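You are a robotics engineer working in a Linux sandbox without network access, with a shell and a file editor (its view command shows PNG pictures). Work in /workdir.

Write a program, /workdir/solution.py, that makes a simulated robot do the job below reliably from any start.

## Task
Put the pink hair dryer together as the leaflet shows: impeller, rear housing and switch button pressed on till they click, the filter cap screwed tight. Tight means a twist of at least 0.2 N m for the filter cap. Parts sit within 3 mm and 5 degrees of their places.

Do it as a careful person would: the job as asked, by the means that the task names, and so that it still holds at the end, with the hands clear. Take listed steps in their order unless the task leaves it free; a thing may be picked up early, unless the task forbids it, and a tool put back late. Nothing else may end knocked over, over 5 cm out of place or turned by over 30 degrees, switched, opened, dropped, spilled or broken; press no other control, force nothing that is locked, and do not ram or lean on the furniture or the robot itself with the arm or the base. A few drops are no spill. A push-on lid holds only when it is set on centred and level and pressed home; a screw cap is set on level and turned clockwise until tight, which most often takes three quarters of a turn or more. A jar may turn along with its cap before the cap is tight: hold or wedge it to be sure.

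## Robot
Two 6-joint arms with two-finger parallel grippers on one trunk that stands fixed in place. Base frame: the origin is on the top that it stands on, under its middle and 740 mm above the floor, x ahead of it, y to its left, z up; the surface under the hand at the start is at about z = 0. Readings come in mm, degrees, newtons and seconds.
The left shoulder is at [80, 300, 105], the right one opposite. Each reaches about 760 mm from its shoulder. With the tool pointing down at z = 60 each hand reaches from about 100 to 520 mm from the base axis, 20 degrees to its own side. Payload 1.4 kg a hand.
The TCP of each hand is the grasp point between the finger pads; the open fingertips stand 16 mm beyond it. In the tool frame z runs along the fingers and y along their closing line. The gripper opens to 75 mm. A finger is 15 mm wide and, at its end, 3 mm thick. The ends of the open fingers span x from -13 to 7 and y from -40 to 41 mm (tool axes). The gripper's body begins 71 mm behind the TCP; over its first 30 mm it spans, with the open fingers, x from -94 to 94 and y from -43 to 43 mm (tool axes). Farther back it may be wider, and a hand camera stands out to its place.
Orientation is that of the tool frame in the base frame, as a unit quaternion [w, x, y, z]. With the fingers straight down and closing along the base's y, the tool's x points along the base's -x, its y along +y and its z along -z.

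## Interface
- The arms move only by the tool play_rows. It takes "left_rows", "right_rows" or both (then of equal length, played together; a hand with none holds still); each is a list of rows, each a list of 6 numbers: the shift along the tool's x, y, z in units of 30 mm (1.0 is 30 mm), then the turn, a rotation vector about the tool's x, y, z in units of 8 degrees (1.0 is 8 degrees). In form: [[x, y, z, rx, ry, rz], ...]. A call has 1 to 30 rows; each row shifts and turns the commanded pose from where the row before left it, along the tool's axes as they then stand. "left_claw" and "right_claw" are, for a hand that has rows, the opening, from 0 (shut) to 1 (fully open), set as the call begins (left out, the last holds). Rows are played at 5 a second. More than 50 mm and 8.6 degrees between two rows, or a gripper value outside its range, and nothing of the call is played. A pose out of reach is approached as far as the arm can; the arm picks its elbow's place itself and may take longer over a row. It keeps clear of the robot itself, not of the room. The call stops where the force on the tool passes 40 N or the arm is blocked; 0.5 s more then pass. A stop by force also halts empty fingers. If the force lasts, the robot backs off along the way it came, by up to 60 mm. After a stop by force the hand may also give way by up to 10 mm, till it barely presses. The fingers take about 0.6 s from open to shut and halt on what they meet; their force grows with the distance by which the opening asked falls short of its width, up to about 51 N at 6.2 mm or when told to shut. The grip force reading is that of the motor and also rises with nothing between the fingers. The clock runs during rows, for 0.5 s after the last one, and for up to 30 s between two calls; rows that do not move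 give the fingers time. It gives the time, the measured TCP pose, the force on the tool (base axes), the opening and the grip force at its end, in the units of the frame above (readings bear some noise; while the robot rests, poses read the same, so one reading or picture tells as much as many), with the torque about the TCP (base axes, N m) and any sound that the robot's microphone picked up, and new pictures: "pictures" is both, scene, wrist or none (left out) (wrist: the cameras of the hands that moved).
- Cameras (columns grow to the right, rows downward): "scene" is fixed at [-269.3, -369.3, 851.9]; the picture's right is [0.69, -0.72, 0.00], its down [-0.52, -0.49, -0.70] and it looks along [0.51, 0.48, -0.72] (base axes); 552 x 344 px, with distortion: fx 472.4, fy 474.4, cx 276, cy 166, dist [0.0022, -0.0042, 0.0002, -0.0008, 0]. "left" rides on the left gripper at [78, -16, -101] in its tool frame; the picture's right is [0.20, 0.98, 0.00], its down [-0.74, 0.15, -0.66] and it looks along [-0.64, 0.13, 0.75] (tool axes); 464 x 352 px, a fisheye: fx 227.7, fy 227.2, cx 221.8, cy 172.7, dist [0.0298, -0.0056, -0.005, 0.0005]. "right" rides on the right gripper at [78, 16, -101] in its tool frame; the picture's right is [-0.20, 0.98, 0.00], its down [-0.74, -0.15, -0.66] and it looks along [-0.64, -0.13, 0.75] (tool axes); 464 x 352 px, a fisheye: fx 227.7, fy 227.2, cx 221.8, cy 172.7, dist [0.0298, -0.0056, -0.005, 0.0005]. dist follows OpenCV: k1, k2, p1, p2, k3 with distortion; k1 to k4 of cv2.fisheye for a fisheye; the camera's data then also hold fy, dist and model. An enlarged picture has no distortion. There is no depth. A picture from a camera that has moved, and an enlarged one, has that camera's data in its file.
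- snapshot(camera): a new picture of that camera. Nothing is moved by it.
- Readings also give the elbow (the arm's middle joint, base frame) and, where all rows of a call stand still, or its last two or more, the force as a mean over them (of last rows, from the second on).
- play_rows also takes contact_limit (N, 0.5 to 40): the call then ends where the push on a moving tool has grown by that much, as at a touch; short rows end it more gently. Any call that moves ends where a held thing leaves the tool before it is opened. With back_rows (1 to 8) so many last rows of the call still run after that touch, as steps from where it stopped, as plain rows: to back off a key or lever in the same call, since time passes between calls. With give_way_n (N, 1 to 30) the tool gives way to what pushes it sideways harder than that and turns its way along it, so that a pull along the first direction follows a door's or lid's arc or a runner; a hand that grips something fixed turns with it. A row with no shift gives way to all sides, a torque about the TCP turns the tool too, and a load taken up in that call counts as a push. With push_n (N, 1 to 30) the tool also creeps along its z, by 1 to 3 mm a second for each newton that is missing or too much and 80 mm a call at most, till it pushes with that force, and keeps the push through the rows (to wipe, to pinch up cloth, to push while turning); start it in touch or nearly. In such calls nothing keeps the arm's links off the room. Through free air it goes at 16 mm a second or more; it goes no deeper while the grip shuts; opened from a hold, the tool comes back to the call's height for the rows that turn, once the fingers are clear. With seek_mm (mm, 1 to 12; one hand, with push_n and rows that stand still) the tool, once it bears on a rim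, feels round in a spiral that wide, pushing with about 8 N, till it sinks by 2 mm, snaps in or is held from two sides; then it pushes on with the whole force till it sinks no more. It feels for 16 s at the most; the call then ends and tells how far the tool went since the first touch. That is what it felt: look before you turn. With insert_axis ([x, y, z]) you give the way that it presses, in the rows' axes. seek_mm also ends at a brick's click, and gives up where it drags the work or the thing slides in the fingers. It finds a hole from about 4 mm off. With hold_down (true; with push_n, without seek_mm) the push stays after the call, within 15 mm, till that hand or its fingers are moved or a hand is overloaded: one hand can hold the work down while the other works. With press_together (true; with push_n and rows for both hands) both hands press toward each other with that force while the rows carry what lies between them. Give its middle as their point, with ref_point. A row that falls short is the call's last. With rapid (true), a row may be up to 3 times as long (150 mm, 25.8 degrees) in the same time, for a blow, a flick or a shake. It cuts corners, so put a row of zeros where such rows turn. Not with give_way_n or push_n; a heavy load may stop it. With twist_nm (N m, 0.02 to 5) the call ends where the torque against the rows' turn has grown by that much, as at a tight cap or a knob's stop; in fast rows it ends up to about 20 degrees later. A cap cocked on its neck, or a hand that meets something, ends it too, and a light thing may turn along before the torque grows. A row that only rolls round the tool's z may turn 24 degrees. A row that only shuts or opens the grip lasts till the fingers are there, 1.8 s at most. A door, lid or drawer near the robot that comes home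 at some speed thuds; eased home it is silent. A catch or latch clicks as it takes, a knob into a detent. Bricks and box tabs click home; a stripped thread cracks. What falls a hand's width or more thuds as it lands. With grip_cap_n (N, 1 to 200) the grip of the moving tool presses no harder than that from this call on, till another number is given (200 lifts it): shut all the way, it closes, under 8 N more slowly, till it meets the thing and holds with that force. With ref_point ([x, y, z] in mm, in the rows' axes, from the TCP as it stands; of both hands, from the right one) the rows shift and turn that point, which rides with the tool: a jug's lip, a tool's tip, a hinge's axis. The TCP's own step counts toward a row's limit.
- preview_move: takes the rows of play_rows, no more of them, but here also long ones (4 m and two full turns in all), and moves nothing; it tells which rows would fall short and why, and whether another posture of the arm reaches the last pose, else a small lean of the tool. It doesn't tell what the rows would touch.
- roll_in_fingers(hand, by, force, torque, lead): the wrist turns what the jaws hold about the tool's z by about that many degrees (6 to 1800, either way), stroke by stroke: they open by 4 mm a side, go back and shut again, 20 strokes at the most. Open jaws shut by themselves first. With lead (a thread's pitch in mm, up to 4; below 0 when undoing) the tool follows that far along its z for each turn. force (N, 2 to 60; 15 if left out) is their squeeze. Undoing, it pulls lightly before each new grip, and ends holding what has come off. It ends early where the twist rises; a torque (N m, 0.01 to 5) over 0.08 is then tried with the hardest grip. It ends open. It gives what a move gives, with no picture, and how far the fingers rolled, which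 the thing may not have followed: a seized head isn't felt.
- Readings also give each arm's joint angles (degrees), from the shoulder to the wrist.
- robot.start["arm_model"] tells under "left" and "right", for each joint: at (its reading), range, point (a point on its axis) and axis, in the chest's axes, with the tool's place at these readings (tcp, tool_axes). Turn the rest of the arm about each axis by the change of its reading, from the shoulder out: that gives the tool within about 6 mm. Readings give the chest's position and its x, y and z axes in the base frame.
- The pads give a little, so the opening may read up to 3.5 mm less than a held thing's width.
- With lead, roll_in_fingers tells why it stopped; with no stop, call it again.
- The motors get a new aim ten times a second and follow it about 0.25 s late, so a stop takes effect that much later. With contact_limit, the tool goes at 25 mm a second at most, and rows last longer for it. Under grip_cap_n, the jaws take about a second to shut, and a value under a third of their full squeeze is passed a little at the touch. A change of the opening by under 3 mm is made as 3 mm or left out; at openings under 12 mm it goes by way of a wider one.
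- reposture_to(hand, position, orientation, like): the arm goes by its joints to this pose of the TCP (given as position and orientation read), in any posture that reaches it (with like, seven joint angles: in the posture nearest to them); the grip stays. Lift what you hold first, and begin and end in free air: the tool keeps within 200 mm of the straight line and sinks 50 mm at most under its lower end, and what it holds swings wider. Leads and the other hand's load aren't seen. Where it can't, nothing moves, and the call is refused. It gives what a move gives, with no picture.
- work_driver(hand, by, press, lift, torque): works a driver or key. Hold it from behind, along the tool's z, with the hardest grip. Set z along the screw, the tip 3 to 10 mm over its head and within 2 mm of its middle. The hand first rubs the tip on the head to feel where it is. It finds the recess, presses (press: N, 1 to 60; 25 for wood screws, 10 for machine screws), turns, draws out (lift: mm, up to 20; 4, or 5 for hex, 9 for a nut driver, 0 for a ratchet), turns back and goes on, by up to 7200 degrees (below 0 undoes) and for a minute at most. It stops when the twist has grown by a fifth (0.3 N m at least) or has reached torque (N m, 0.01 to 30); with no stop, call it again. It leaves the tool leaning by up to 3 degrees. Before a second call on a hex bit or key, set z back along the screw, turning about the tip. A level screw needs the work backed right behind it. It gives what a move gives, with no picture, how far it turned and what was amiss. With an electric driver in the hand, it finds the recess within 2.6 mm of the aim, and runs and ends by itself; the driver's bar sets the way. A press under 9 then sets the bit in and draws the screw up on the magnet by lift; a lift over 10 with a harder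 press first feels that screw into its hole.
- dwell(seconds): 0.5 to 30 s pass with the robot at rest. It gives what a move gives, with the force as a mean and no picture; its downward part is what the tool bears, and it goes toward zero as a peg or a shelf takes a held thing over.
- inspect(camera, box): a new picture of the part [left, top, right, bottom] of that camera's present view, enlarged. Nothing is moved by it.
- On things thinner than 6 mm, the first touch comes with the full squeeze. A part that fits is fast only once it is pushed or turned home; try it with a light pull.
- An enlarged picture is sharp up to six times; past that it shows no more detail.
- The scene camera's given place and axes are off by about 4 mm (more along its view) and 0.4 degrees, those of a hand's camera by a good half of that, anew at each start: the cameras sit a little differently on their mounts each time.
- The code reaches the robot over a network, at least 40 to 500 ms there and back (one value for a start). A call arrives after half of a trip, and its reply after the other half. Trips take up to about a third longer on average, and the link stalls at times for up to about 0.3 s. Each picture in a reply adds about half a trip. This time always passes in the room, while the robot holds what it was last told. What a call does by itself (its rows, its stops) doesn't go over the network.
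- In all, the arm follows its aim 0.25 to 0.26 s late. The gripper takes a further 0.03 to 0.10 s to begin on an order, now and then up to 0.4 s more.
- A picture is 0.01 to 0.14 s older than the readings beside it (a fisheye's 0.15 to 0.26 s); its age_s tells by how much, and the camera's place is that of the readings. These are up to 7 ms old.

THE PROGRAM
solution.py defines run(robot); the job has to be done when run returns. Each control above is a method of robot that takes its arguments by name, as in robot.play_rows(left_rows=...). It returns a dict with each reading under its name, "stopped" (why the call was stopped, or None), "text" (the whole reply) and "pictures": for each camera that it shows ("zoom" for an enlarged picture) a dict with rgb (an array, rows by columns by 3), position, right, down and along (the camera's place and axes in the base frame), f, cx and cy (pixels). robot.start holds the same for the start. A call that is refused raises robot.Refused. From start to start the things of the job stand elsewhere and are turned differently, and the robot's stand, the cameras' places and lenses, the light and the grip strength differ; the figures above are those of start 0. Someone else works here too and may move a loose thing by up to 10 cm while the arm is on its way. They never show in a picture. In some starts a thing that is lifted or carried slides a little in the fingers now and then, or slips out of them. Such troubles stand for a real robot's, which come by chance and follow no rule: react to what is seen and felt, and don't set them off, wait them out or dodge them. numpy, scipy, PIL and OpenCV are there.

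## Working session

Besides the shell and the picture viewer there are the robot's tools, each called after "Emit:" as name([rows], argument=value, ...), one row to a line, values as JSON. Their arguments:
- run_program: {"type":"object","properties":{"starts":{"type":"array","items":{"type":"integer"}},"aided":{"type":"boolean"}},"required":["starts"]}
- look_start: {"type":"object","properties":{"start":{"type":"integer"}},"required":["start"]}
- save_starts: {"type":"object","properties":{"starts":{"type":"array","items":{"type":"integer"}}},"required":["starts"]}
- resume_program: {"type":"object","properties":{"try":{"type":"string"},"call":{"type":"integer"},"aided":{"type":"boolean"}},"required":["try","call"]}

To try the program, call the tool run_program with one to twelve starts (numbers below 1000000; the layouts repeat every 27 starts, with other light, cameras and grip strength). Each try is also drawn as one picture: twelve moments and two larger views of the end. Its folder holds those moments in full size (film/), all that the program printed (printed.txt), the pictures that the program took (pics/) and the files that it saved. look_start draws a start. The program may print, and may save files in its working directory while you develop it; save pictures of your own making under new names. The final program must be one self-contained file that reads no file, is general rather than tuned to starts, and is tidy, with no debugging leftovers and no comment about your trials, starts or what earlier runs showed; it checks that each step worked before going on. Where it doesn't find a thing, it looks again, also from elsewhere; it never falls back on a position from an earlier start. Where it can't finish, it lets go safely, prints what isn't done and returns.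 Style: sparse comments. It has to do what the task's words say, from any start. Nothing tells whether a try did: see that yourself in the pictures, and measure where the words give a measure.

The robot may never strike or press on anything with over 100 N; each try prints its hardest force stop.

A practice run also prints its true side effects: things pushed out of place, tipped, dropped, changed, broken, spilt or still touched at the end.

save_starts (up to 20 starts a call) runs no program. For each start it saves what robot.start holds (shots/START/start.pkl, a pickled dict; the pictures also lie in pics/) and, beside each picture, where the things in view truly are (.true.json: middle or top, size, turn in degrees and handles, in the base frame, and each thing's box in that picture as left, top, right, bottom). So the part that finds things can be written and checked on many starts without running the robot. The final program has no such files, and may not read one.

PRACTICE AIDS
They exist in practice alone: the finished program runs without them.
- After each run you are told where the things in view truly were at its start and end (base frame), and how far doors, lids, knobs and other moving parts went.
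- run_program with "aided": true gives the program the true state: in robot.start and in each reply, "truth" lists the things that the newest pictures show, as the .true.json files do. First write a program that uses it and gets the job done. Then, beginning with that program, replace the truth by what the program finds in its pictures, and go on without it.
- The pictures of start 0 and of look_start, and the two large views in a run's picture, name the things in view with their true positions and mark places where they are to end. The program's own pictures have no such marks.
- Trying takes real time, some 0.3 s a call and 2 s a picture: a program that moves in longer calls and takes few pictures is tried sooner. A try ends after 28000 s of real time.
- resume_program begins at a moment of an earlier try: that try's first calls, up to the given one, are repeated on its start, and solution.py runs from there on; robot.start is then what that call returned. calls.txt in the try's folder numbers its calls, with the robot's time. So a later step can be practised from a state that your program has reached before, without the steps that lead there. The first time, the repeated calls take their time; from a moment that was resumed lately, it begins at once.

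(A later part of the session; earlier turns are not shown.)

```bash
cd /workdir && cat t48.py && cat src/a_base.py && cat src/c_models.py
```

```text
from lib import *
import re
def dense(width):
    P=[]
    for side in(-1,1):
        for a,b in zip(FINGER,FINGER[1:]):
            for s in np.linspace(0,1,7):
                z,x0,y0,y1=np.array(a)*(1-s)+np.array(b)*s
                P+=[(x,side*(width/2+y),z,0) for x in np.linspace(x0,7,max(3,int((7-x0)/2.5))) for y in (y0,(y0+y1)/2,y1)]
    return np.array(P)
def hb(a,T,width): return moved_balls(T,np.vstack([dense(width),hand_balls(75,a.sign)[-18:]]))
def near(A,B,TA,TB):
    D=cdist(A[:,:3],B[:,:3])-A[:,3:]-B[:,3]; i,j=np.unravel_index(D.argmin(),D.shape)
    return D.min(),apply(inv(TA),A[i,:3]).round().astype(int).tolist(),apply(inv(TB),B[j,:3]).round().astype(int).tolist()
if __name__=='__main__':
 for f in sorted(glob.glob('runs/02[124]_*/shots.pkl')):
    n,s=map(int,re.findall(r'\d+',f)); r=Run(n,s); w=r.w
    idx=[i for i,d in enumerate(r.S) if ('tighten' in d['tag'] or 'stroke' in d['tag']) and 'focus' in d['tag']]
    if len(idx)<9: continue
    i=224 if (n,s)==(24,45) else idx[-1]
    r.pic(i); m,h=r.job.hands.main,r.job.hands.helper
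    B=hb(h,h.tool,66); ax=w.body[:3,3]
    t=open(f[:-9]+'log.txt').read(); seg=t[t.index('holding'):]; seg=seg[:seg.index('checkpoint')]
    az=lambda T:math.degrees(math.atan2(T[1,2],T[0,2]))
    rel=(az(h.tool)-az(m.tool)+180)%360-180
    T2=turned(m.tool,ax,UP,-30)
    print(n,s,m.side[0],'rel %4d'%rel,'short',seg.count('short'),'balls %.1f'%ball_gap(m.balls(m.q,75),h.balls(h.q)),fmt(near(hb(m,m.tool,75),B,m.tool,h.tool)),'end',fmt(near(hb(m,T2,75),B,T2,h.tool)))
import itertools
import math
from collections import namedtuple
from dataclasses import dataclass
from functools import lru_cache

import numpy as np
import cv2
from scipy.spatial import ConvexHull
from scipy.spatial.distance import cdist
from scipy.spatial.transform import Rotation

UP = np.array([0.0, 0.0, 1.0])


def vec(*a):
    return np.array(a, float)


def norm(v):
    return math.sqrt(float(np.dot(v, v)))


def unit(v):
    return np.asarray(v, float) / (norm(v) + 1e-12)


def cross(a, b):
    return np.array([a[1] * b[2] - a[2] * b[1], a[2] * b[0] - a[0] * b[2], a[0] * b[1] - a[1] * b[0]])


def rot(v):
    return cv2.Rodrigues(np.asarray(v, float))[0]


def rotvec(R):
    return Rotation.from_matrix(R).as_rotvec()


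def angle(a, b):
    return math.degrees(math.atan2(norm(cross(a, b)), float(np.dot(a, b))))


def swing(a, b):
    """The shortest turn that takes direction a to direction b."""
    c = cross(a, b)
    return rot(unit(c) * math.atan2(norm(c), float(np.dot(a, b))))


def pose(R=None, p=None):
    T = np.eye(4)
    if R is not None:
        T[:3, :3] = R
    if p is not None:
        T[:3, 3] = p
    return T


def inv(T):
    return pose(T[:3, :3].T, -T[:3, :3].T @ T[:3, 3])


def apply(T, p):
    return np.asarray(p) @ T[:3, :3].T + T[:3, 3]


def shifted(T, d):
    return pose(T[:3, :3], T[:3, 3] + d)


def turned(T, point, axis, degrees):
    R = rot(unit(axis) * math.radians(degrees))
    return pose(R, point - R @ point) @ T


def gap(A, B):
    """Distance (mm) and angle (degrees) between two poses."""
    c = (np.trace(A[:3, :3].T @ B[:3, :3]) - 1) / 2
    return norm(A[:3, 3] - B[:3, 3]), math.degrees(math.acos(min(1.0, max(-1.0, c))))


def blend(A, B, s):
    R = A[:3, :3] @ rot(s * rotvec(A[:3, :3].T @ B[:3, :3]))
    return pose(R, A[:3, 3] + s * (B[:3, 3] - A[:3, 3]))


def tool_axes(azimuth, lean):
    """Fingers down, closing across the azimuth, their tips swung toward it by lean (degrees)."""
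    return rot(UP * math.radians(azimuth)) @ rot(vec(0, math.radians(180 - lean), 0))


# ---------------------------------------------------------------- arm kinematics

LIMITS = np.array([[-148, 173], [-88, 118], [2, 175], [-88, 88], [2, 178], [-118, 118]], float)
UPPER, FORE, FORE_BEND = 264.0, math.hypot(245.0, 60.0), math.degrees(math.atan2(60.0, 245.0))
WRIST, HAND, CRANK = 74.0, 166.3, 44.0
CAMERA_BOX = vec(86, -18, -112)


def rot_y(deg):
    c, s = math.cos(math.radians(deg)), math.sin(math.radians(deg))
    return np.array([[c, 0, s], [0, 1, 0], [-s, 0, c]])


def rot_z(deg):
    c, s = math.cos(math.radians(deg)), math.sin(math.radians(deg))
    return np.array([[c, -s, 0], [s, c, 0], [0, 0, 1]])


def forward(sign, q):
    """Tool pose, joint points and joint axes of the left (+1) or right (-1) arm."""
    base = vec(60, 300 * sign, 105)
    R1 = rot_z(-sign * q[0])
    shoulder = base + 20 * R1[:, 0]
    R2 = R1 @ rot_y(q[1])
    elbow = shoulder + UPPER * R2[:, 2]
    R3 = R2 @ rot_y(q[2] - 90)
    wrist = elbow + R3 @ vec(245, 0, 60)
    R4 = R3 @ rot_y(q[3])
    knuckle = wrist + WRIST * R4[:, 0]
    R5 = R4 @ rot_z(sign * (q[4] - 90))
    R6 = R5 @ rot_y(90) @ rot_z(-sign * q[5])
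    T = pose(R6, knuckle + R6 @ vec(CRANK, 0, HAND))
    n = R1[:, 1]
    return T, np.array([base, shoulder, elbow, wrist, knuckle, knuckle]), np.array(
        [-sign * UP, n, n, n, sign * R4[:, 2], -sign * R6[:, 2]])


def inverse(sign, T):
    """Joint angles for a tool pose (elbow up), or None where the links are too short."""
    R = T[:3, :3]
    d = T[:3, 3] - R @ vec(CRANK, 0, HAND) - vec(60, 300 * sign, 105)
    az = math.degrees(math.atan2(d[1], d[0]))
    R1 = rot_z(az)
    z = R1.T @ R[:, 2]
    pitch = math.degrees(math.atan2(-z[2], z[0]))
    pitch += 360 * (pitch < -90)
    yaw = math.degrees(math.asin(min(1.0, max(-1.0, z[1]))))
    r = math.hypot(d[0], d[1]) - 20 - WRIST * math.cos(math.radians(pitch))
    h = d[2] + WRIST * math.sin(math.radians(pitch))
    c = (r * r + h * h - UPPER ** 2 - FORE ** 2) / (2 * UPPER * FORE)
    if abs(c) > 1:
        return None
    bend = math.acos(c)
    q2 = math.degrees(math.atan2(r, h) - math.atan2(FORE * math.sin(bend), UPPER + FORE * c))
    q3 = math.degrees(bend) + FORE_BEND
    M = (R1 @ rot_y(pitch) @ rot_z(yaw) @ rot_y(90)).T @ R
    return vec(-sign * az, q2, q3, pitch - q2 - q3 + 90, 90 + sign * yaw,
               -sign * math.degrees(math.atan2(M[1, 0], M[0, 0])))


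def slack(q, elbow=12):
    """How far (degrees) the joints are from their ends, from a stretched elbow and from folding the hand into the arm."""
    if q is None:
        return -99.0
    fold = q[2] + q[3]
    return float(min((q - LIMITS[:, 0]).min(), (LIMITS[:, 1] - q).min(), q[2] - FORE_BEND - elbow,
                     206 - fold, camera_room(q) / 3 if fold > 150 else 99))


def camera_room(q):
    """The gap between the hand's camera and its own upper arm."""
    T, (_, shoulder, elbow, *_), _ = forward(1, q)
    d, upper = apply(T, CAMERA_BOX) - shoulder, unit(elbow - shoulder)
    along = min(max(d @ upper, 0.0), UPPER)
    return norm(d - along * upper) - max(53.0, 64 - along / 7)


# ---------------------------------------------------------------- the things of the job

BOARD_TOP, BOARD_HALF, BARREL_TOP = 14.0, vec(275, 165), 82.0
BODY_ON_BOARD = pose(None, vec(-40, -15, BOARD_TOP))
LEAFLET_ON_BOARD = pose(None, vec(-6, 265, 0))
STEM_ON_BODY = pose(None, vec(85.5, 0, 0))


def board_shape():
    c = [BOARD_HALF * s for s in ((-1, -1), (1, -1), (1, 1), (-1, 1))]
    return Shape(lines=[((*c[i], BOARD_TOP), (*c[i - 1], BOARD_TOP), 1) for i in range(4)],
                 blocks=[box(-275, 275, -165, 165, 0, BOARD_TOP)])


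def leaflet_shape():
    c = [(-210, -99, 0), (210, -99, 0), (210, 54, 265), (-210, 54, 265)]
    return Shape(lines=[(c[i], c[i - 1], 1) for i in range(4)],
                 blocks=[Hull([(x, y, z) for x in (-213, 213) for y, z in ((-97, 0), (57, 267), (97, 0))])])


def body_shape():
    cradle = [(37.8, 0, 0.5, 1), (37.8, 11.5, 1, 0), (27.4, 11.5, 0, 0)]
    barrel = [(27.4, 11.5, 0, 0.5), (32.2, 38, 0, 0.5), (34.5, 50.4, 0, 1), (34.5, 73, 1, 0), (30, 73, 0.5, 1),
              (30, 82, 1, 0), (25.85, 82, 1, 0), (25.85, 14, 0, 0)]
    handle = [((40, y, z), (143, y, z), 0.4) for y in (-14.5, 14.5) for z in (36.5, 58.3)]
    return Shape([cradle, barrel], handle, [box(30, 149.5, -14.4, 14.4, 36.6, 58.2), box(104, 126, -24, 24, 0, 36)])


def heater_shape():
    lines = []
    for R in map(rot_z, (0, 90, 180, 270)):
        for y in (-1, 1):
            corners = [R @ vec(x, y, z) for x, z in ((2, 0), (22, 0), (22, 43), (8, 43))]
            lines += [(a, b, 0.5) for a, b in zip(corners, corners[1:])]
    return Shape([[(8, 43, 0.7, 1.5), (8, 57, 1.5, 0), (0, 57, 0, 0)]], lines,
                 [box(-22, 22, -1, 1, 0, 43), box(-1, 1, -22, 22, 0, 43)])


def impeller_shape():
    outline = [(9, 71.7, 10.5), (23.3, 81.9, 10.6), (25.5, 73.4, 9.3), (25.7, 61.6, 6.5), (25.3, 51.4, 4),
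               (22.3, 43.7, 2.7), (16.5, 38.3, 0.6), (9, 41.6, 2.8)]
    lines, blades = [], []
    for k in range(7):
        v = np.array([rot_z(k * 360 / 7 + a) @ vec(r, 0, z) for r, a, z in outline])
        lines += [(a, b, 0.6) for a, b in zip(v, v[1:])]
        blades.append(Hull(v.mean(0) + 0.88 * (v - v.mean(0))))
    hub = [(0, 0, 0, 0), (9, 0, 0, 0), (9, 11, 0, 1.5), (9, 20.5, 1, 0), (7.5, 22, 1, 0), (0, 22, 0, 0)]
    return Shape([hub], lines, blades)


Grip = namedtuple("Grip", "height width shy", defaults=(0,))


@dataclass(eq=False)
class Part:
    """A part in its own frame: z along its axis, from its underside."""
    name: str
    shape: Shape
    tubes: list             # (outer r, inner r, from z, to z) that fill its room
    paint: dict             # its materials, the main one first
    clarity: float          # the share of its edges that a picture usually bears out
    grips: list             # the first is for putting it in
    squeeze: float
    mouth: float            # heights of its underside in the body's frame: where it enters,
    release: float          # where the fingers' travel ends
    seat: float             # and where it belongs
    snaps: bool = False
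    screws: bool = False
    snug: bool = False
    on_stem: bool = False
    hue: float = 0.6        # the share of its outline that should show its paint
    fold: int = 0           # its count of blades or plates
    lying: float = 90       # its tilt when it has fallen over
    reversible: bool = False
    T: np.ndarray = None
    state: str = "lost"     # or loose, held, set (on the dryer, but not yet fast), home
    last_seen: np.ndarray = None

    def __post_init__(self):
        self.radius, self.height = max(t[0] for t in self.tubes), max(t[3] for t in self.tubes)
        self.size = math.hypot(self.radius, self.height / 2)
        self.colour = next(iter(self.paint))
        a = np.arange(12) * math.pi / 6
        self.corners = np.array([(r * math.cos(b), r * math.sin(b), z) for r, _, *ends in self.tubes for z in ends for b in a])

    @property
    def middle(self):
        return apply(self.T, UP * self.height / 2)

    @property
    def tilt(self):
        return angle(self.T[:3, 2], UP)

    def flipped(self, T):
        return T @ pose(rot_y(180), UP * self.height)

    def rest_at(self, T):
        self.T, self.state = self.flipped(T) if self.reversible and T[2, 2] < 0 else T, "loose"

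    def lose(self):
        self.last_seen, self.T, self.state = self.middle, None, "lost"


def make_parts():
    """The parts in the leaflet's order."""
    liner = Shape([[(23, 0, 1, 0), (25.5, 0, 1, 1), (25.5, 60, 1, 0), (23, 60, 1, 0), (23, 0, 0, 0)]])
    motor = Shape([[(21, 0, 0, 0), (25.5, 0, 1, 1), (25.5, 11.3, 1, 0), (21, 11.3, 1, 0), (21, 0, 0, 0)],
                   [(0, 0, 0, 0), (12, 0, 0, 1), (12, 34.4, 1, 0), (10.5, 36, 1, 0), (2, 36, 0, 1), (2, 46, 1, 0),
                    (0, 46, 0, 0)]])
    housing = Shape([[(30.3, 0, 0, 0), (34.5, 0, 1, 1), (34.5, 16.5, 0, 1), (31.7, 51.8, 1, 1), (27.7, 62, 0, 0),
                      (26, 62, 1, 1), (26, 76, 1, 0), (22, 76, 1, 0), (22, 66, 0, 0), (0, 66, 0, 0)]])
    lint = Shape([[(0, 0, 0, 0), (20.9, 0.2, 1, 1), (20.9, 15.8, 1, 0), (0, 15.8, 0, 0)]])
    cap = Shape([[(26.3, 0, 1, 0), (29.8, 0, 1, 1), (29.8, 20, 1, 0), (26.3, 20, 1, 0), (0, 20, 0, 0)]])
    button = Shape([[(0, 8, 0, 0), (3, 8, 0, 0), (3, 1.4, 1.5, 0), (4.4, 0, 0, 0), (9, 0, 1, 1), (9, 14, 1, 1),
                     (7, 16, 1, 0), (0, 16, 0, 0)]])
    return [
        Part("mica liner", liner, [(25.5, 23, 0, 60)], {"olive": 1, "black": 0.6}, 0.68,
             [Grip(54, 51), Grip(36, 51)], 25, 82, 41, 12, snug=True, reversible=True),
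        Part("heater core", heater_shape(), [(22, 0, 0, 43), (8, 0, 43, 57)], {"olive": 1, "white": 0.7, "black": 0.3}, 0.65,
             [Grip(54, 16), Grip(26, 44)], 30, 72, 24, 12, hue=0.45, fold=4),
        Part("dryer motor", motor, [(25.5, 0, 0, 11.3), (12, 0, 11.3, 36), (2, 0, 36, 46)], {"black": 1, "white": 0.5}, 0.68,
             [Grip(27, 24), Grip(6, 51)], 40, 82, 72, 72, snug=True, lying=122),
        Part("dryer impeller", impeller_shape(), [(25.5, 0, 0, 11), (9, 0, 11, 22)], {"white": 1}, 0.5,
             [Grip(22, 18), Grip(5, 50)], 50, 118, 112, 108, snaps=True, fold=7, lying=143),
        Part("rear housing", housing, [(34.5, 0, 0, 52), (31, 0, 52, 62), (26, 0, 62, 76)], {"pink": 1}, 0.66,
             [Grip(73, 52), Grip(36, 66)], 50, 82, 74, 72, snaps=True, lying=93),
        Part("lint filter", lint, [(21, 0, 0, 16)], {"teal": 1}, 0.78,
             [Grip(17, 42), Grip(12, 42), Grip(8, 42)], 5, 148, 141, 137, reversible=True),
        Part("filter cap", cap, [(30, 0, 0, 20)], {"white": 1}, 0.82,
             [Grip(14, 60), Grip(8, 60)], 40, 148, 141, 138, screws=True),
        Part("switch button", button, [(9, 0, 0, 16)], {"black": 1}, 0.74,
             [Grip(13, 18), Grip(11, 18, 3.5), Grip(5, 18, 3.5)], 50, 68, 61, 60, snaps=True, on_stem=True)]


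BOARD, BODY, LEAFLET = board_shape(), body_shape(), leaflet_shape()
STEM = Shape([[(3, 59.6, 1, 2), (3, 67.3, 1, 0), (2.3, 68, 1, 0), (0, 68, 0, 0)]])
WALL = [box(-1500, 1500, 358, 900, -100, 1500), box(-1500, 1500, 342, 900, 150, 1500)]     # and what hangs on it
BODY_TUBES = [(38, 0, 0, 12), (34.5, 25.8, 12, 73), (30, 25.8, 73, 82)]
BODY_BLOCKS = [box(30, 150, -15, 15, 36, 60), box(103, 127, -25, 25, 0, 46)]

FINGER = [(16, -5, 0, 3), (8, -13, 0, 4.5), (0, -21, 0, 6), (-14, -34, 0.5, 9), (-28, -47, 2, 15),
          (-45, -72, 3.5, 23), (-60, -100, 4.5, 30)]
PAD, TIP = vec(-1, 0, 10), vec(7, 0, 16)


def finger_corners(width, side, sections):
    """FINGER's sections are (z, x of the slanted edge, inner y, outer y); the straight edge is at x = 7."""
    return [(x, side * (width / 2 + y), z) for z, x0, y0, y1 in sections for x in (x0, 7) for y in (y0, y1)]


def finger_outline(width):
    """What the hand's own camera sees of the edges of its fingers."""
    lines = []
    for side in (-1, 1):
        v = [(x, side * (width / 2 + y), z) for x, y, z in (
            (6.3, 7.2, -11), (6.3, 2.4, 15.6), (5.3, 0.1, 16), (-5.3, -0.1, 14.9), (-27.7, 0.5, -10))]
        lines += zip(v, v[1:], (1, 3, 3, 1))
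    return Shape(lines=lines)


@lru_cache(maxsize=None)
def hand_shape(width):
    blocks = [box(-100, 6, -43, 43, -87, -63)]
    for side in (-1, 1):
        blocks += [Hull(finger_corners(width, side, FINGER[:4])), Hull(finger_corners(width, side, FINGER[3:]))]
    return Shape(blocks=blocks)


@lru_cache(maxsize=None)
def hand_balls(width, sign):
    """Balls (x, y, z, r in the tool frame) that cover the hand."""
    balls = []
    for side in (-1, 1):
        for z, x0, y0, y1 in FINGER:
            r = 0.05 * (16 - z)
            balls += [(x, side * (width / 2 + y), z, r) for x in np.linspace(x0, 7, 3 if z > -20 else 5) for y in (y0, y1)]
    balls += [(x, y, -76, 17) for x in (-92, -60, -30, -2) for y in (-36, 0, 36)]
    balls += [(-44, 0, z, 37) for z in (-110, -145, -180)]
    balls += [(*CAMERA_BOX * (1, sign, 1), 24), (52, -12 * sign, -120, 18), (18, 0, -124, 18)]
    return np.array(balls, float)
```

```bash
cd /workdir && cat src/e_arm.py
```

```text
# ---------------------------------------------------------------- cameras and arms

class Trouble(Exception):
    pass


def halo(point, radius, eye):
    """A ring of points round a point, facing the eye."""
    d = unit(point - eye)
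    u = unit(cross(d, UP))
    a = np.arange(12)[:, None] * math.pi / 6
    return point + radius * (np.cos(a) * u + np.sin(a) * cross(d, u))


class Camera:
    """The fixed camera; the arms inherit its ways of taking pictures."""

    def __init__(self, robot, name, world):
        self.robot, self.name, self.world = robot, name, world
        self.lens = robot.start["pictures"][name]
        self.size = np.array(self.lens["rgb"].shape[1::-1])
        self.fixed = Picture(self.lens).read
        self.tan, self.tan_count = vec(5.0, 0.22, -0.43), 0

    @property
    def camera(self):
        return self.fixed

    def blockers(self, own_hand=True):
        arms = self.world.arms
        balls = np.vstack([a.balls(a.q) for a in arms if a is not self] + [STAND_BALLS])
        hands = [(hand_shape(round(a.width)), a.tool) for a in arms if own_hand or a is not self]
        return self.world.blockers() + hands + [(Balls(balls[balls[:, 3] > 17] * (1, 1, 1, 0.85)), np.eye(4))]

    def pixels(self, P):
        X = apply(inv(self.camera), P)
        r = np.hypot(X[:, 0], X[:, 1]) + 1e-9
        if self.lens.get("model") == "fisheye":
            t = np.arctan2(r, X[:, 2])
            scale = t * (1 + sum(k * t ** (2 * i + 2) for i, k in enumerate(self.lens["dist"]))) / r
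        else:
            scale = 1 / np.maximum(X[:, 2], 1)
        return vec(self.lens["cx"], self.lens["cy"]) + self.lens["f"] * scale[:, None] * X[:, :2]

    def view_of(self, point, radius, skip=()):
        """The share of a ball that is in plain view."""
        eye = self.camera[:3, 3]
        P = np.vstack([halo(point, 0.7 * radius, eye), point])
        P[:, 2] = np.maximum(P[:, 2], min(point[2], BOARD_TOP + 2))
        px = self.pixels(P)
        blockers = [b for b in self.blockers() if b[0] not in skip]
        return float((((px > 0) & (px < self.size)).all(1) & unblocked(P, eye, blockers)).mean())

    def learn_colour(self, pic):
        P = apply(self.world.board, np.c_[np.mgrid[-260:261:20, -150:151:20].reshape(2, -1).T, np.full(432, BOARD_TOP + 1)])
        uv, X = pic.project(P)
        seen = pic.inside(uv) & (X[:, 2] > 20) & unblocked(P, pic.eye, pic.blockers)
        if seen.sum() > max(25, self.tan_count):
            self.tan, self.tan_count = np.median(lookup(pic.tones(1.6), uv[seen, None])[:, 0], 0), seen.sum()

    def place_picture(self, pic):
        pic.T, pic.blockers, pic.source = self.camera, self.blockers(), self
        return pic

    def picture(self, box):
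        pic = Picture(self.robot.inspect(camera=self.name, box=[int(round(v)) for v in box])["pictures"]["zoom"])
        self.read_pose(pic.read)
        return keep(self.place_picture(pic))  #dbg
        return self.place_picture(pic)

    def read_pose(self, T):
        """The fixed camera has nothing to learn from the pose given with a picture."""

    def shift_by(self, M):
        self.fixed = M @ self.fixed

    def focus(self, point, radius, placed, depth_doubt=1.5):
        """A picture of a place, with the camera's pose corrected by the known things there; sure, if they show."""
        pic = self.zoom(point, radius)
        prior = spread([1.5, 1.5, depth_doubt], 0.35, swing(UP, point - pic.eye))
        fit = Fit([pic], placed, point, prior)
        note("   focus", self.name, fit.score, fit.count, untwist(fit.M, point) * DEG)  #dbg
        if fit.score < 0.46:
            wide = Fit([pic], placed, point, 16 * prior)
            note("   focus", self.name, wide.score, wide.count, untwist(wide.M, point) * DEG)  #dbg
            if wide.score > max(fit.score + 0.05, 0.42) + 3 / (wide.count + 1):
                fit = wide
        pic.sure = fit.score > 0.37 and fit.count > 15
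        if pic.sure:
            self.shift_by(inv(fit.M))
        return self.place_picture(pic)

    def zoom(self, point, radius):
        px = self.pixels(halo(point, radius, self.camera[:3, 3]))
        low = np.clip(px.min(0), 0, self.size - 30)
        return self.picture(np.r_[low, np.clip(px.max(0), low + 30, self.size)])


def joint_twists(points, axes, pivot):
    """Shift of the pivot and turn of the tool for one degree of each joint, as columns."""
    return np.radians(np.c_[np.cross(axes, pivot - points), axes].T)


def gravity_torques(T, points, axes):
    centres = np.array([(points[1] + points[2]) / 2, (points[2] + points[3]) / 2, points[4],
                        apply(T, vec(-44, 0, -165)), apply(T, vec(-40, 0, -85))])
    masses = np.triu(np.tile(vec(1.4, 1.0, 0.45, 0.4, 0.7), (6, 1)), -1)
    arm = masses @ centres - masses.sum(1)[:, None] * points
    return 9.81e-3 * (arm[:, 0] * axes[:, 1] - arm[:, 1] * axes[:, 0])


class Arm(Camera):
    """One arm. Its readings differ from where it truly is by joint offsets, sag, backlash, the place of
    its base and of its camera, and a rest that changes as it moves: x holds them all, P their covariance."""

    OFFSET, SAG, LASH, REST, BASE, MOUNT = (slice(6 * i, 6 * i + 6) for i in range(6))
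    REST_SPREAD = vec(0.12, 0.15, 0.15, 0.25, 0.3, 0.3)
    STIFFNESS = vec(80, 80, 80, 10, 10, 10) / 1.17
    SHOULDER = np.eye(6)[1]
    WIDE = [40, 0, 420, 200]
    DRAWN_IN = [vec(back, elbow, 84, 90, 0) for back, elbow in ((-40, 88), (-25, 78), (-10, 66), (5, 55))]

    def __init__(self, robot, side, world):
        super().__init__(robot, side, world)
        self.side, self.sign = side, 1 if side == "left" else -1
        self.root = vec(60, 300 * self.sign, 105)
        self.x, self.way = np.zeros(36), np.zeros(6)
        self.x[self.SAG] = 0, 0.03, 0.25, 0.25, 1.0, 0.5
        self.x[self.LASH] = -0.17, -0.04, -0.03, -0.02, -0.11, -0.08
        self.P = np.diag(np.r_[[2.5] * 6, 0.01, 0.06, 0.1, 0.3, 0.5, 0.5, [0.02] * 6, self.REST_SPREAD,
                               5, 5, 2, np.radians([0.2, 0.2, 0.7]), [2] * 3, np.radians([0.3] * 3)] ** 2)
        self.band = vec(0.4, 0.9, 1.05, 1.0, 0.7, 0.65)
        self.take(robot.start)
        self.aim, self.doubt = self.q.copy(), np.full(6, 0.3)
        self.mount = self.given_mount = inv(forward(self.sign, self.q)[0]) @ self.fixed
        self.local, self.held, self.in_hand, self.parks, self.retreat = np.eye(4), None, None, [self.q.copy()], []
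        world.arms.append(self)

    @property
    def other(self):
        return next(a for a in self.world.arms if a is not self)

    def take(self, reply):
        q = np.delete(reply[self.side + "_joint angles"], 2)
        T, points, axes = forward(self.sign, q)
        J = joint_twists(points, axes, T[:3, 3])[:3]
        q += J.T @ np.linalg.solve(J @ J.T + 6 * np.eye(3), reply[self.side + "_position"] - T[:3, 3])
        self.q, self.reply = q, reply
        self.width = reply[self.side + "_width"]
        self.world.heard += str(reply.get("heard") or "")
        self.force = np.array(reply.get(self.side + "_mean force", reply[self.side + "_force"]))

    def read_pose(self, T):
        q = inverse(self.sign, T @ inv(self.given_mount))
        if q is not None and np.abs(q - self.q).max() < 3:
            self.q = q
            self.note_held()

    # where the arm truly is

    @property
    def play(self):
        """The side of its backlash that each joint is on."""
        return np.clip((self.aim - self.q) / (0.5 * self.band), -1, 1)

    def bend(self, q, play):
        x = self.x
        return x[self.OFFSET] + x[self.SAG] * gravity_torques(*forward(self.sign, q)) + x[self.LASH] * play + x[self.REST]

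    @property
    def base(self):
        return self.local @ twist(self.x[self.BASE], self.root)

    def tool_at(self, q, play):
        return self.base @ forward(self.sign, q + self.bend(q, play))[0]

    @property
    def tool(self):
        return self.tool_at(self.q, self.play)

    @property
    def eye_in_hand(self):
        return twist(self.x[self.MOUNT], self.mount[:3, 3]) @ self.mount

    @property
    def camera(self):
        return self.tool @ self.eye_in_hand

    def joints_for(self, T, play=0.0):
        """The readings at which the tool truly has this pose, or None."""
        true = inverse(self.sign, inv(self.base) @ T)
        return None if true is None else true - self.bend(true - self.x[self.OFFSET], play)

    def camera_twists(self, pivot):
        """How the camera moves, as a twist about the pivot, with each entry of x."""
        T, points, axes = forward(self.sign, self.q + self.bend(self.q, self.play))
        J = joint_twists(points, axes, pivot)
        base = joint_twists(np.tile(self.root, (3, 1)), np.eye(3), pivot)
        mount = joint_twists(np.tile(apply(T, self.mount[:3, 3]), (3, 1)), T[:3, :3].T, pivot)
        return np.c_[J, J * gravity_torques(T, points, axes), J * self.play, J,
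                     np.eye(6)[:, :3], np.degrees(base), np.r_[T[:3, :3], np.zeros((3, 3))], np.degrees(mount)]

    def forget(self, degrees):
        keep = np.ones(36)
        keep[self.REST] = math.exp(-0.1 - degrees / 25)
        self.x *= keep
        self.P = self.P * np.outer(keep, keep)
        self.P[self.REST, self.REST] += np.diag((1 - keep[self.REST] ** 2) * self.REST_SPREAD ** 2)

    def register(self, pic):
        """Corrects x, and the picture's pose, from the board and the dryer; tells whether it could."""
        pivot = self.tool[:3, 3]
        J = self.camera_twists(pivot)
        C = J @ self.P @ J.T + spread(0.05, 0.01)
        prior, placed = C * 1.5 + spread(0.3, 0.05), self.world.landmarks()
        fit = Fit([pic], placed, pivot, prior)
        if np.trace(C[3:, 3:]) > math.radians(1.5) ** 2:
            other = Fit([pic], placed, pivot, prior, rough_motion(pic, self.world.board, pivot, prior), (0.3, 0.15))
            fit = max(fit, other, key=lambda f: f.score)
        if fit.score < 0.58:
            wide = Fit([pic], placed, pivot, 3 * C + spread(2, 0.4))
            fit = wide if wide.score > fit.score + 0.04 else fit
        d = untwist(inv(fit.M), pivot)
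        note("   sight", self.name, fit.score, fit.count, d @ np.linalg.solve(C + spread(1.0, 0.2), d), d * DEG)  #dbg
        if fit.score < 0.45 or fit.count < 25 or d @ np.linalg.solve(C + spread(1.0, 0.2), d) > 40:
            return False
        gain = self.P @ J.T @ np.linalg.inv(C)
        wanted = inv(fit.M) @ self.camera
        for _ in range(3):
            self.x += gain @ untwist(wanted @ inv(self.camera), pivot)
        keep = np.eye(36) - gain @ J
        P = keep @ self.P @ keep.T + gain @ np.linalg.inv(np.linalg.inv(C) + fit.H) @ gain.T
        self.P = (P + P.T) / 2
        self.note_held()
        self.learn_colour(self.place_picture(pic))
        return True

    def shift_by(self, M):
        self.local = M @ self.local
        self.note_held()

    def find_fingers(self):
        """Corrects the camera's place on the hand."""
        pic = self.zoom(self.tool[:3, 3], 52)
        pic.blockers = []
        fit = Fit([pic], [(finger_outline(self.width), self.tool)], pic.eye, spread(2.5, 0.25), spacing=4.0)
        note("   fingers", self.name, fit.score, untwist(inv(self.tool) @ fit.M @ self.tool, np.zeros(3)) * DEG)  #dbg
        if fit.score > 0.7:
            self.mount = inv(fit.M @ self.tool) @ self.camera
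            self.x[self.MOUNT] = self.P[self.MOUNT] = self.P[:, self.MOUNT] = 0
            self.P[self.MOUNT, self.MOUNT] = spread(0.3, 0.15)
        return fit.score > 0.7

    def hold(self, part, T):
        self.held, self.in_hand = part, inv(self.camera) @ T
        part.T, part.state = T, "held"

    def grip(self):
        """Where along its axis the held part is gripped, and how the fingers lean against that axis."""
        part, tool = self.held, self.tool
        axis = tool[:3, :3].T @ part.T[:3, 2]
        return Grip(apply(inv(part.T) @ tool, PAD)[2], self.width + 1), round(math.degrees(math.atan2(-axis[0], -axis[2])))

    def note_held(self):
        if self.held:
            self.held.T = self.camera @ self.in_hand

    # pictures

    def azimuth(self, point):
        return math.degrees(math.atan2(point[1] - self.root[1], point[0] - self.root[0]))

    def viewpoint(self, point, distance, skip=(), across=None):
        """Readings at which the camera has a free view of a point, if asked from across some line of sight; or None."""
        things, mount, found = self.world.obstacles(self), self.eye_in_hand, []
        blockers = [b for b in self.blockers(own_hand=False) if b[0] not in skip]
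        for lean, turn, far in itertools.product((-20, -5, 10, 25, 40, 55), range(-60, 61, 15), (0.6, 0.8, 1, 1.3, 1.7)):
            R = tool_axes(self.azimuth(point) + turn, lean)
            ray = R @ mount[:3, :3] @ unit(vec(0, -0.4, 1))
            eye = point - far * distance * ray
            q = self.joints_for(pose(R, eye - R @ mount[:3, 3]))
            along = 0 if across is None else abs(ray @ across)
            if slack(q) > 4 and along < 0.8:
                found.append((abs(lean - 25) / 30 + abs(turn) / 60 + 2 * abs(math.log(far)) + 2 * along ** 2, q, eye))
        for _, q, eye in sorted(found, key=lambda f: f[0]):
            ahead = halo(point + 25 * unit(eye - point), 12, eye)
            if unblocked(ahead, eye, blockers).all() and things.clearance(self.balls(q)) > 30 and self.route(q):
                return q
        return None

    def sight(self):
        """A wide picture, by which the arm also learns where it is; None if it could not."""
        self.shift_by(inv(self.local))
        pic = self.picture(self.WIDE)
        return pic if self.register(pic) else None

    # room

    def balls(self, q, width=None, coarse=False, load=True):
        T, (_, shoulder, elbow, wrist, knuckle, _), axes = forward(self.sign, q + self.bend(q, 0.0))
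        hand = hand_balls(round(self.width if width is None else width), self.sign)
        heel = elbow + 55 * unit(cross(wrist - elbow, axes[1]))
        links = [(*(a + s * (b - a)), 46 + 12 * s * s) for a, b in ((shoulder, elbow), (wrist, heel)) for s in (0.2, 0.4, 0.6, 0.8, 1)]
        links += [(*wrist, 48), (*knuckle, 46), (*(knuckle + 62 * self.sign * axes[4]), 42)]
        if coarse:
            hand = np.vstack([hand[-18:], [(-10, 0, -15, 50)]])
        else:
            links = links[2:]
        out = [moved_balls(T, hand), links]
        if self.held and load:
            out.append(np.pad(apply(T @ self.eye_in_hand @ self.in_hand, self.held.corners), ((0, 0), (0, 1))))
        return moved_balls(self.base, np.vstack(out))

    def route(self, goal):
        """Joint poses to pass on the way to the goal, clear of all that is known; none if there is no way."""
        things = self.world.obstacles(self)
        start = self.q
        ends = [things.clearance(self.balls(q)) for q in (start, goal)]
        least_slack = min(2.5, slack(start), slack(goal)) - 0.5

        def clear(stops, margin):
            path = [q for a, b in zip(stops, stops[1:]) for q in joint_line(self.sign, a, b, 18, 5)]
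            tips = [forward(self.sign, q)[0][:3, 3] for q in [start] + path]
            for q, tip in zip(path, tips[1:]):
                need = min(end - 2 + margin * norm(tip - near) / 220 for end, near in zip(ends, (tips[0], tips[-1])))
                if slack(q) < least_slack or things.clearance(self.balls(q)) < min(margin, need):
                    return False
            return True

        def raised(q, by, back=0):
            T = forward(self.sign, q)[0]
            up = inverse(self.sign, shifted(T, UP * by - back * T[:3, 2]))
            return up if slack(up) > 3 else within_limits(q - by / 60 * vec(0, 6, 5, 0, 0, 0))

        middle = (start + goal) / 2
        vias = [[]] + [v for by in ((40, 0), (90, 0), (40, 70), (160, 0), (100, 100)) for v in (
            [raised(middle, *by)], [raised(start, *by)], [raised(goal, *by)], [raised(start, *by), raised(goal, *by)])]
        for posture, by in itertools.product(self.DRAWN_IN, (0, 40, 100)):
            vias.append([raised(start, by), np.r_[start[0], posture], np.r_[goal[0], posture], raised(goal, by)])
        for margin, via in itertools.product((22, 9), vias):
            if clear([start] + via + [goal], margin):
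                return via + [goal]
        return []

    # motion

    def send(self, aims, **options):
        """Plays rows that take the commanded pose through these joint angles; tells why it stopped, if so."""
        aims = [np.clip(q, *LIMITS.T) for q in aims]
        poses = [forward(self.sign, q)[0] for q in [self.aim] + aims]
        rows = []
        for A, B in zip(poses, poses[1:]):
            far, turn = gap(A, B)
            n = max(1, math.ceil(max(far / 45, turn / 8)))
            for i in range(n):
                D = inv(blend(A, B, i / n)) @ blend(A, B, (i + 1) / n)
                rows.append([float(v) for v in np.r_[D[:3, 3] / 30, np.degrees(rotvec(D[:3, :3])) / 8]])
        before = self.q
        size = math.ceil(len(rows) / math.ceil(len(rows) / 30))
        self.aim, stopped = aims[-1], None
        for i in range(0, len(rows), size):
            self.take(self.robot.play_rows(**{self.side + "_rows": rows[i:i + size]}, **options))
            stopped = self.reply["stopped"] or next((s for s in self.reply["text"].splitlines() if "out of reach" in s), None)
            if stopped:
                self.aim, self.doubt = self.q.copy(), np.full(6, 1.0)
                break
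        self.forget(np.abs(self.q - before).max())
        self.note_held()
        return stopped

    def follow(self, path, rest=1, push=0.0, free=True, **options):
        """Leads the readings along a path: each joint's command runs ahead of it by its friction."""
        ref, way, lead, aims = self.q.copy(), self.way.copy(), 0.5 * self.way * self.band, []
        start = self.q
        for q in path:
            go = np.abs(q - ref) > 0.05
            way, ref = np.where(go, np.sign(q - ref), way), np.where(go, q, ref)
            lead = np.where(go, way * self.band, lead)
            aims.append(ref + lead + push)
        stopped = self.send(aims + aims[-1:] * rest, **options)
        driven = np.abs(lead) > 0.9 * self.band
        if not stopped:
            self.way = way
            if free:
                short = np.where(driven, ref - self.q, 0)
                self.doubt += 0.001 + 0.0004 * np.abs(self.q - start).max() + 0.3 * (np.abs(short) > self.band)
                if np.abs(short).max() > 0.9: note("    short", short, self.band)  #dbg
                gain = np.where(driven, self.doubt / (self.doubt + 0.06), 0)
                self.aim = self.aim - gain * short
                self.band = np.clip(self.band + np.clip(0.12 * (1 - gain) * short * way, -0.06, 0.06), 0.2, 2.0)
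                self.doubt *= 1 - gain
        return stopped

    def must(self, stopped):
        if stopped:
            raise Trouble("the %s arm stopped: %s" % (self.side, stopped))

    def travel(self, goal, **options):
        stops = [self.q] + (self.route(goal) if slack(goal) > 0 else [])
        if len(stops) < 2:
            raise Trouble("no free way for the %s arm" % self.side)
        path = [q for a, b in zip(stops, stops[1:]) for q in joint_line(self.sign, a, b, 28, 6.5)]
        path = [self.q + 0.35 * (path[0] - self.q)] + path[:-1] + [goal + 0.3 * (([self.q] + path)[-2] - goal), goal]
        self.must(self.follow(path, **options))

    def drawn_in(self, turn, postures=DRAWN_IN):
        """The first of some postures that has room at this turn of the base, or else the one with the most."""
        things = self.world.obstacles()
        return max((np.r_[turn + more, p] for more in (0, -12, 12) for p in postures),
                   key=lambda q: min(25.0, things.clearance(self.balls(q))))

    def choose_parks(self):
        """Postures to wait in: facing the dryer, and turned more and more away from the other arm."""
        things, facing = self.world.obstacles(), -self.sign * self.azimuth(self.world.body[:3, 3])
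        first, *others = (self.drawn_in(facing - turn) for turn in (0, 25, 50))
        self.parks = [first] + [q for q in others if q[0] > -20 and things.clearance(self.balls(q)) > 20]

    def rest(self, *others_postures):
        """Draws the arm in, out of the way of where the other arm is going."""
        def room(q):
            return min([60.0] + [ball_gap(self.balls(q, coarse=True), self.other.balls(p)) for p in others_postures if p is not None])

        park = max(self.parks, key=room)
        if np.abs(self.q - park).max() > 3:
            self.travel(park)
            self.sight()

    def reach(self, T, **options):
        """Travels to a pose of the tool, once the other arm has made room."""
        goal = self.joints_for(T)
        self.other.rest(self.q, goal)
        self.travel(goal, **options)

    def straight(self, T, step=8.0):
        """The readings along a straight line to a true pose."""
        A = self.tool
        far, turn = gap(A, T)
        n = max(1, math.ceil(max(far / step, turn / (0.4 * step))))
        goal = self.joints_for(T)
        way = 0.0 if goal is None else np.where(np.abs(goal - self.q) > 0.3, np.sign(goal - self.q), self.play)
        path = [self.joints_for(blend(A, T, (i + 1) / n), way) for i in range(n)]
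        if min(slack(q, elbow=4) for q in path) < -2:
            raise Trouble("out of the %s arm's reach" % self.side)
        return path

    def move(self, T, step=8.0, **options):
        self.must(self.follow(self.straight(T, step), **options))

    def levers(self, point, q=None):
        """How a point that rides with the tool shifts with one degree of each joint, as columns."""
        q = self.q if q is None else q
        _, points, axes = forward(self.sign, q + self.bend(q, self.play))
        return joint_twists(apply(self.base, points), axes, point)

    def arrive(self, T, tolerance, point=None):
        """Nudges the tool till it, or a point that rides with it, is within a tolerance of where it should be.
        Shoulder and elbow stick and jump, so the last millimetres are left to the base and the wrist."""
        ride = PAD if point is None else apply(inv(self.tool), point)
        urge, weights = np.zeros(6), vec(1, 1, 0.4)
        for i in range(7):
            here, before = apply(self.tool, ride), self.q
            miss = apply(T, ride) - here
            note("    miss", miss, gap(self.tool, T)[1], urge[[0, 3]])  #dbg
            if abs(miss[2]) > 1.8 or norm(miss) > 4 or gap(self.tool, T)[1] > 1.3:
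                self.move(T, free=i < 2)
                continue
            J = self.levers(here)[:3] * weights[:, None] * (1, 0, 0, 1, 0, 0)
            step = np.linalg.solve(J.T @ J + 0.5 * np.eye(6), J.T @ (weights * miss))
            way = np.sign(step) * (np.abs(step) * np.linalg.norm(J, axis=0) > 0.7 * tolerance)
            if not way.any():
                if point is None or (np.abs(self.aim - self.q) < 0.75 * self.band).all():
                    break
                self.must(self.follow([before], rest=0, free=False))        # or a joint may yet slip on
                continue
            step = np.abs(step + self.x[self.LASH] * (self.play - way))
            urge *= way == self.way
            self.must(self.follow([before + way * np.maximum(step, 0.06)], push=way * urge, free=False))
            urge = np.where(np.abs(self.q - before) < 0.5 * step, urge + 0.2 * self.band, 0)

    def lift(self, by):
        """Raises the tool, at a slant toward the base if the arm is stretched."""
        inward = unit((self.root - self.tool[:3, 3]) * (1, 1, 0))
        goals = [shifted(self.tool, by * (UP + slant * inward)) for slant in (0, 0.3, 0.7)]
        self.move(next((T for T in goals if slack(self.joints_for(T), elbow=8) > -1), goals[-1]), step=6, free=False)

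    def back_off(self):
        while self.retreat:
            self.move(self.retreat.pop(), step=6, free=False)

    def lead_for(self, force, point, torque=np.zeros(3), q=None):
        """How far the joints' commands must run ahead to push with a force (N) at a point, and a torque (N m)."""
        torques = np.degrees(np.r_[force / 1000, torque] @ self.levers(point, q))
        return np.degrees(torques / self.STIFFNESS)

    def jaws(self, width):
        return {self.side + "_claw": float(min(1.0, width / 75))}

    def claw(self, width, force=None, rows=4):
        self.send([self.aim] * rows, **self.jaws(width), **({"grip_cap_n": float(force)} if force else {}))

    def let_go(self, opening):
        self.held = None
        self.claw(opening, rows=6)


def within_limits(q, margin=4.0):
    return np.clip(q, LIMITS[:, 0] + margin + 26 * (np.arange(6) == 2), LIMITS[:, 1] - margin)


def joint_line(sign, a, b, step, turn):
    far, angle_ = gap(forward(sign, a)[0], forward(sign, b)[0])
    n = max(1, math.ceil(max(far / step, angle_ / turn, np.abs(b - a).max() / turn)))
    return [a + (b - a) * (i + 1) / n for i in range(n)]
```

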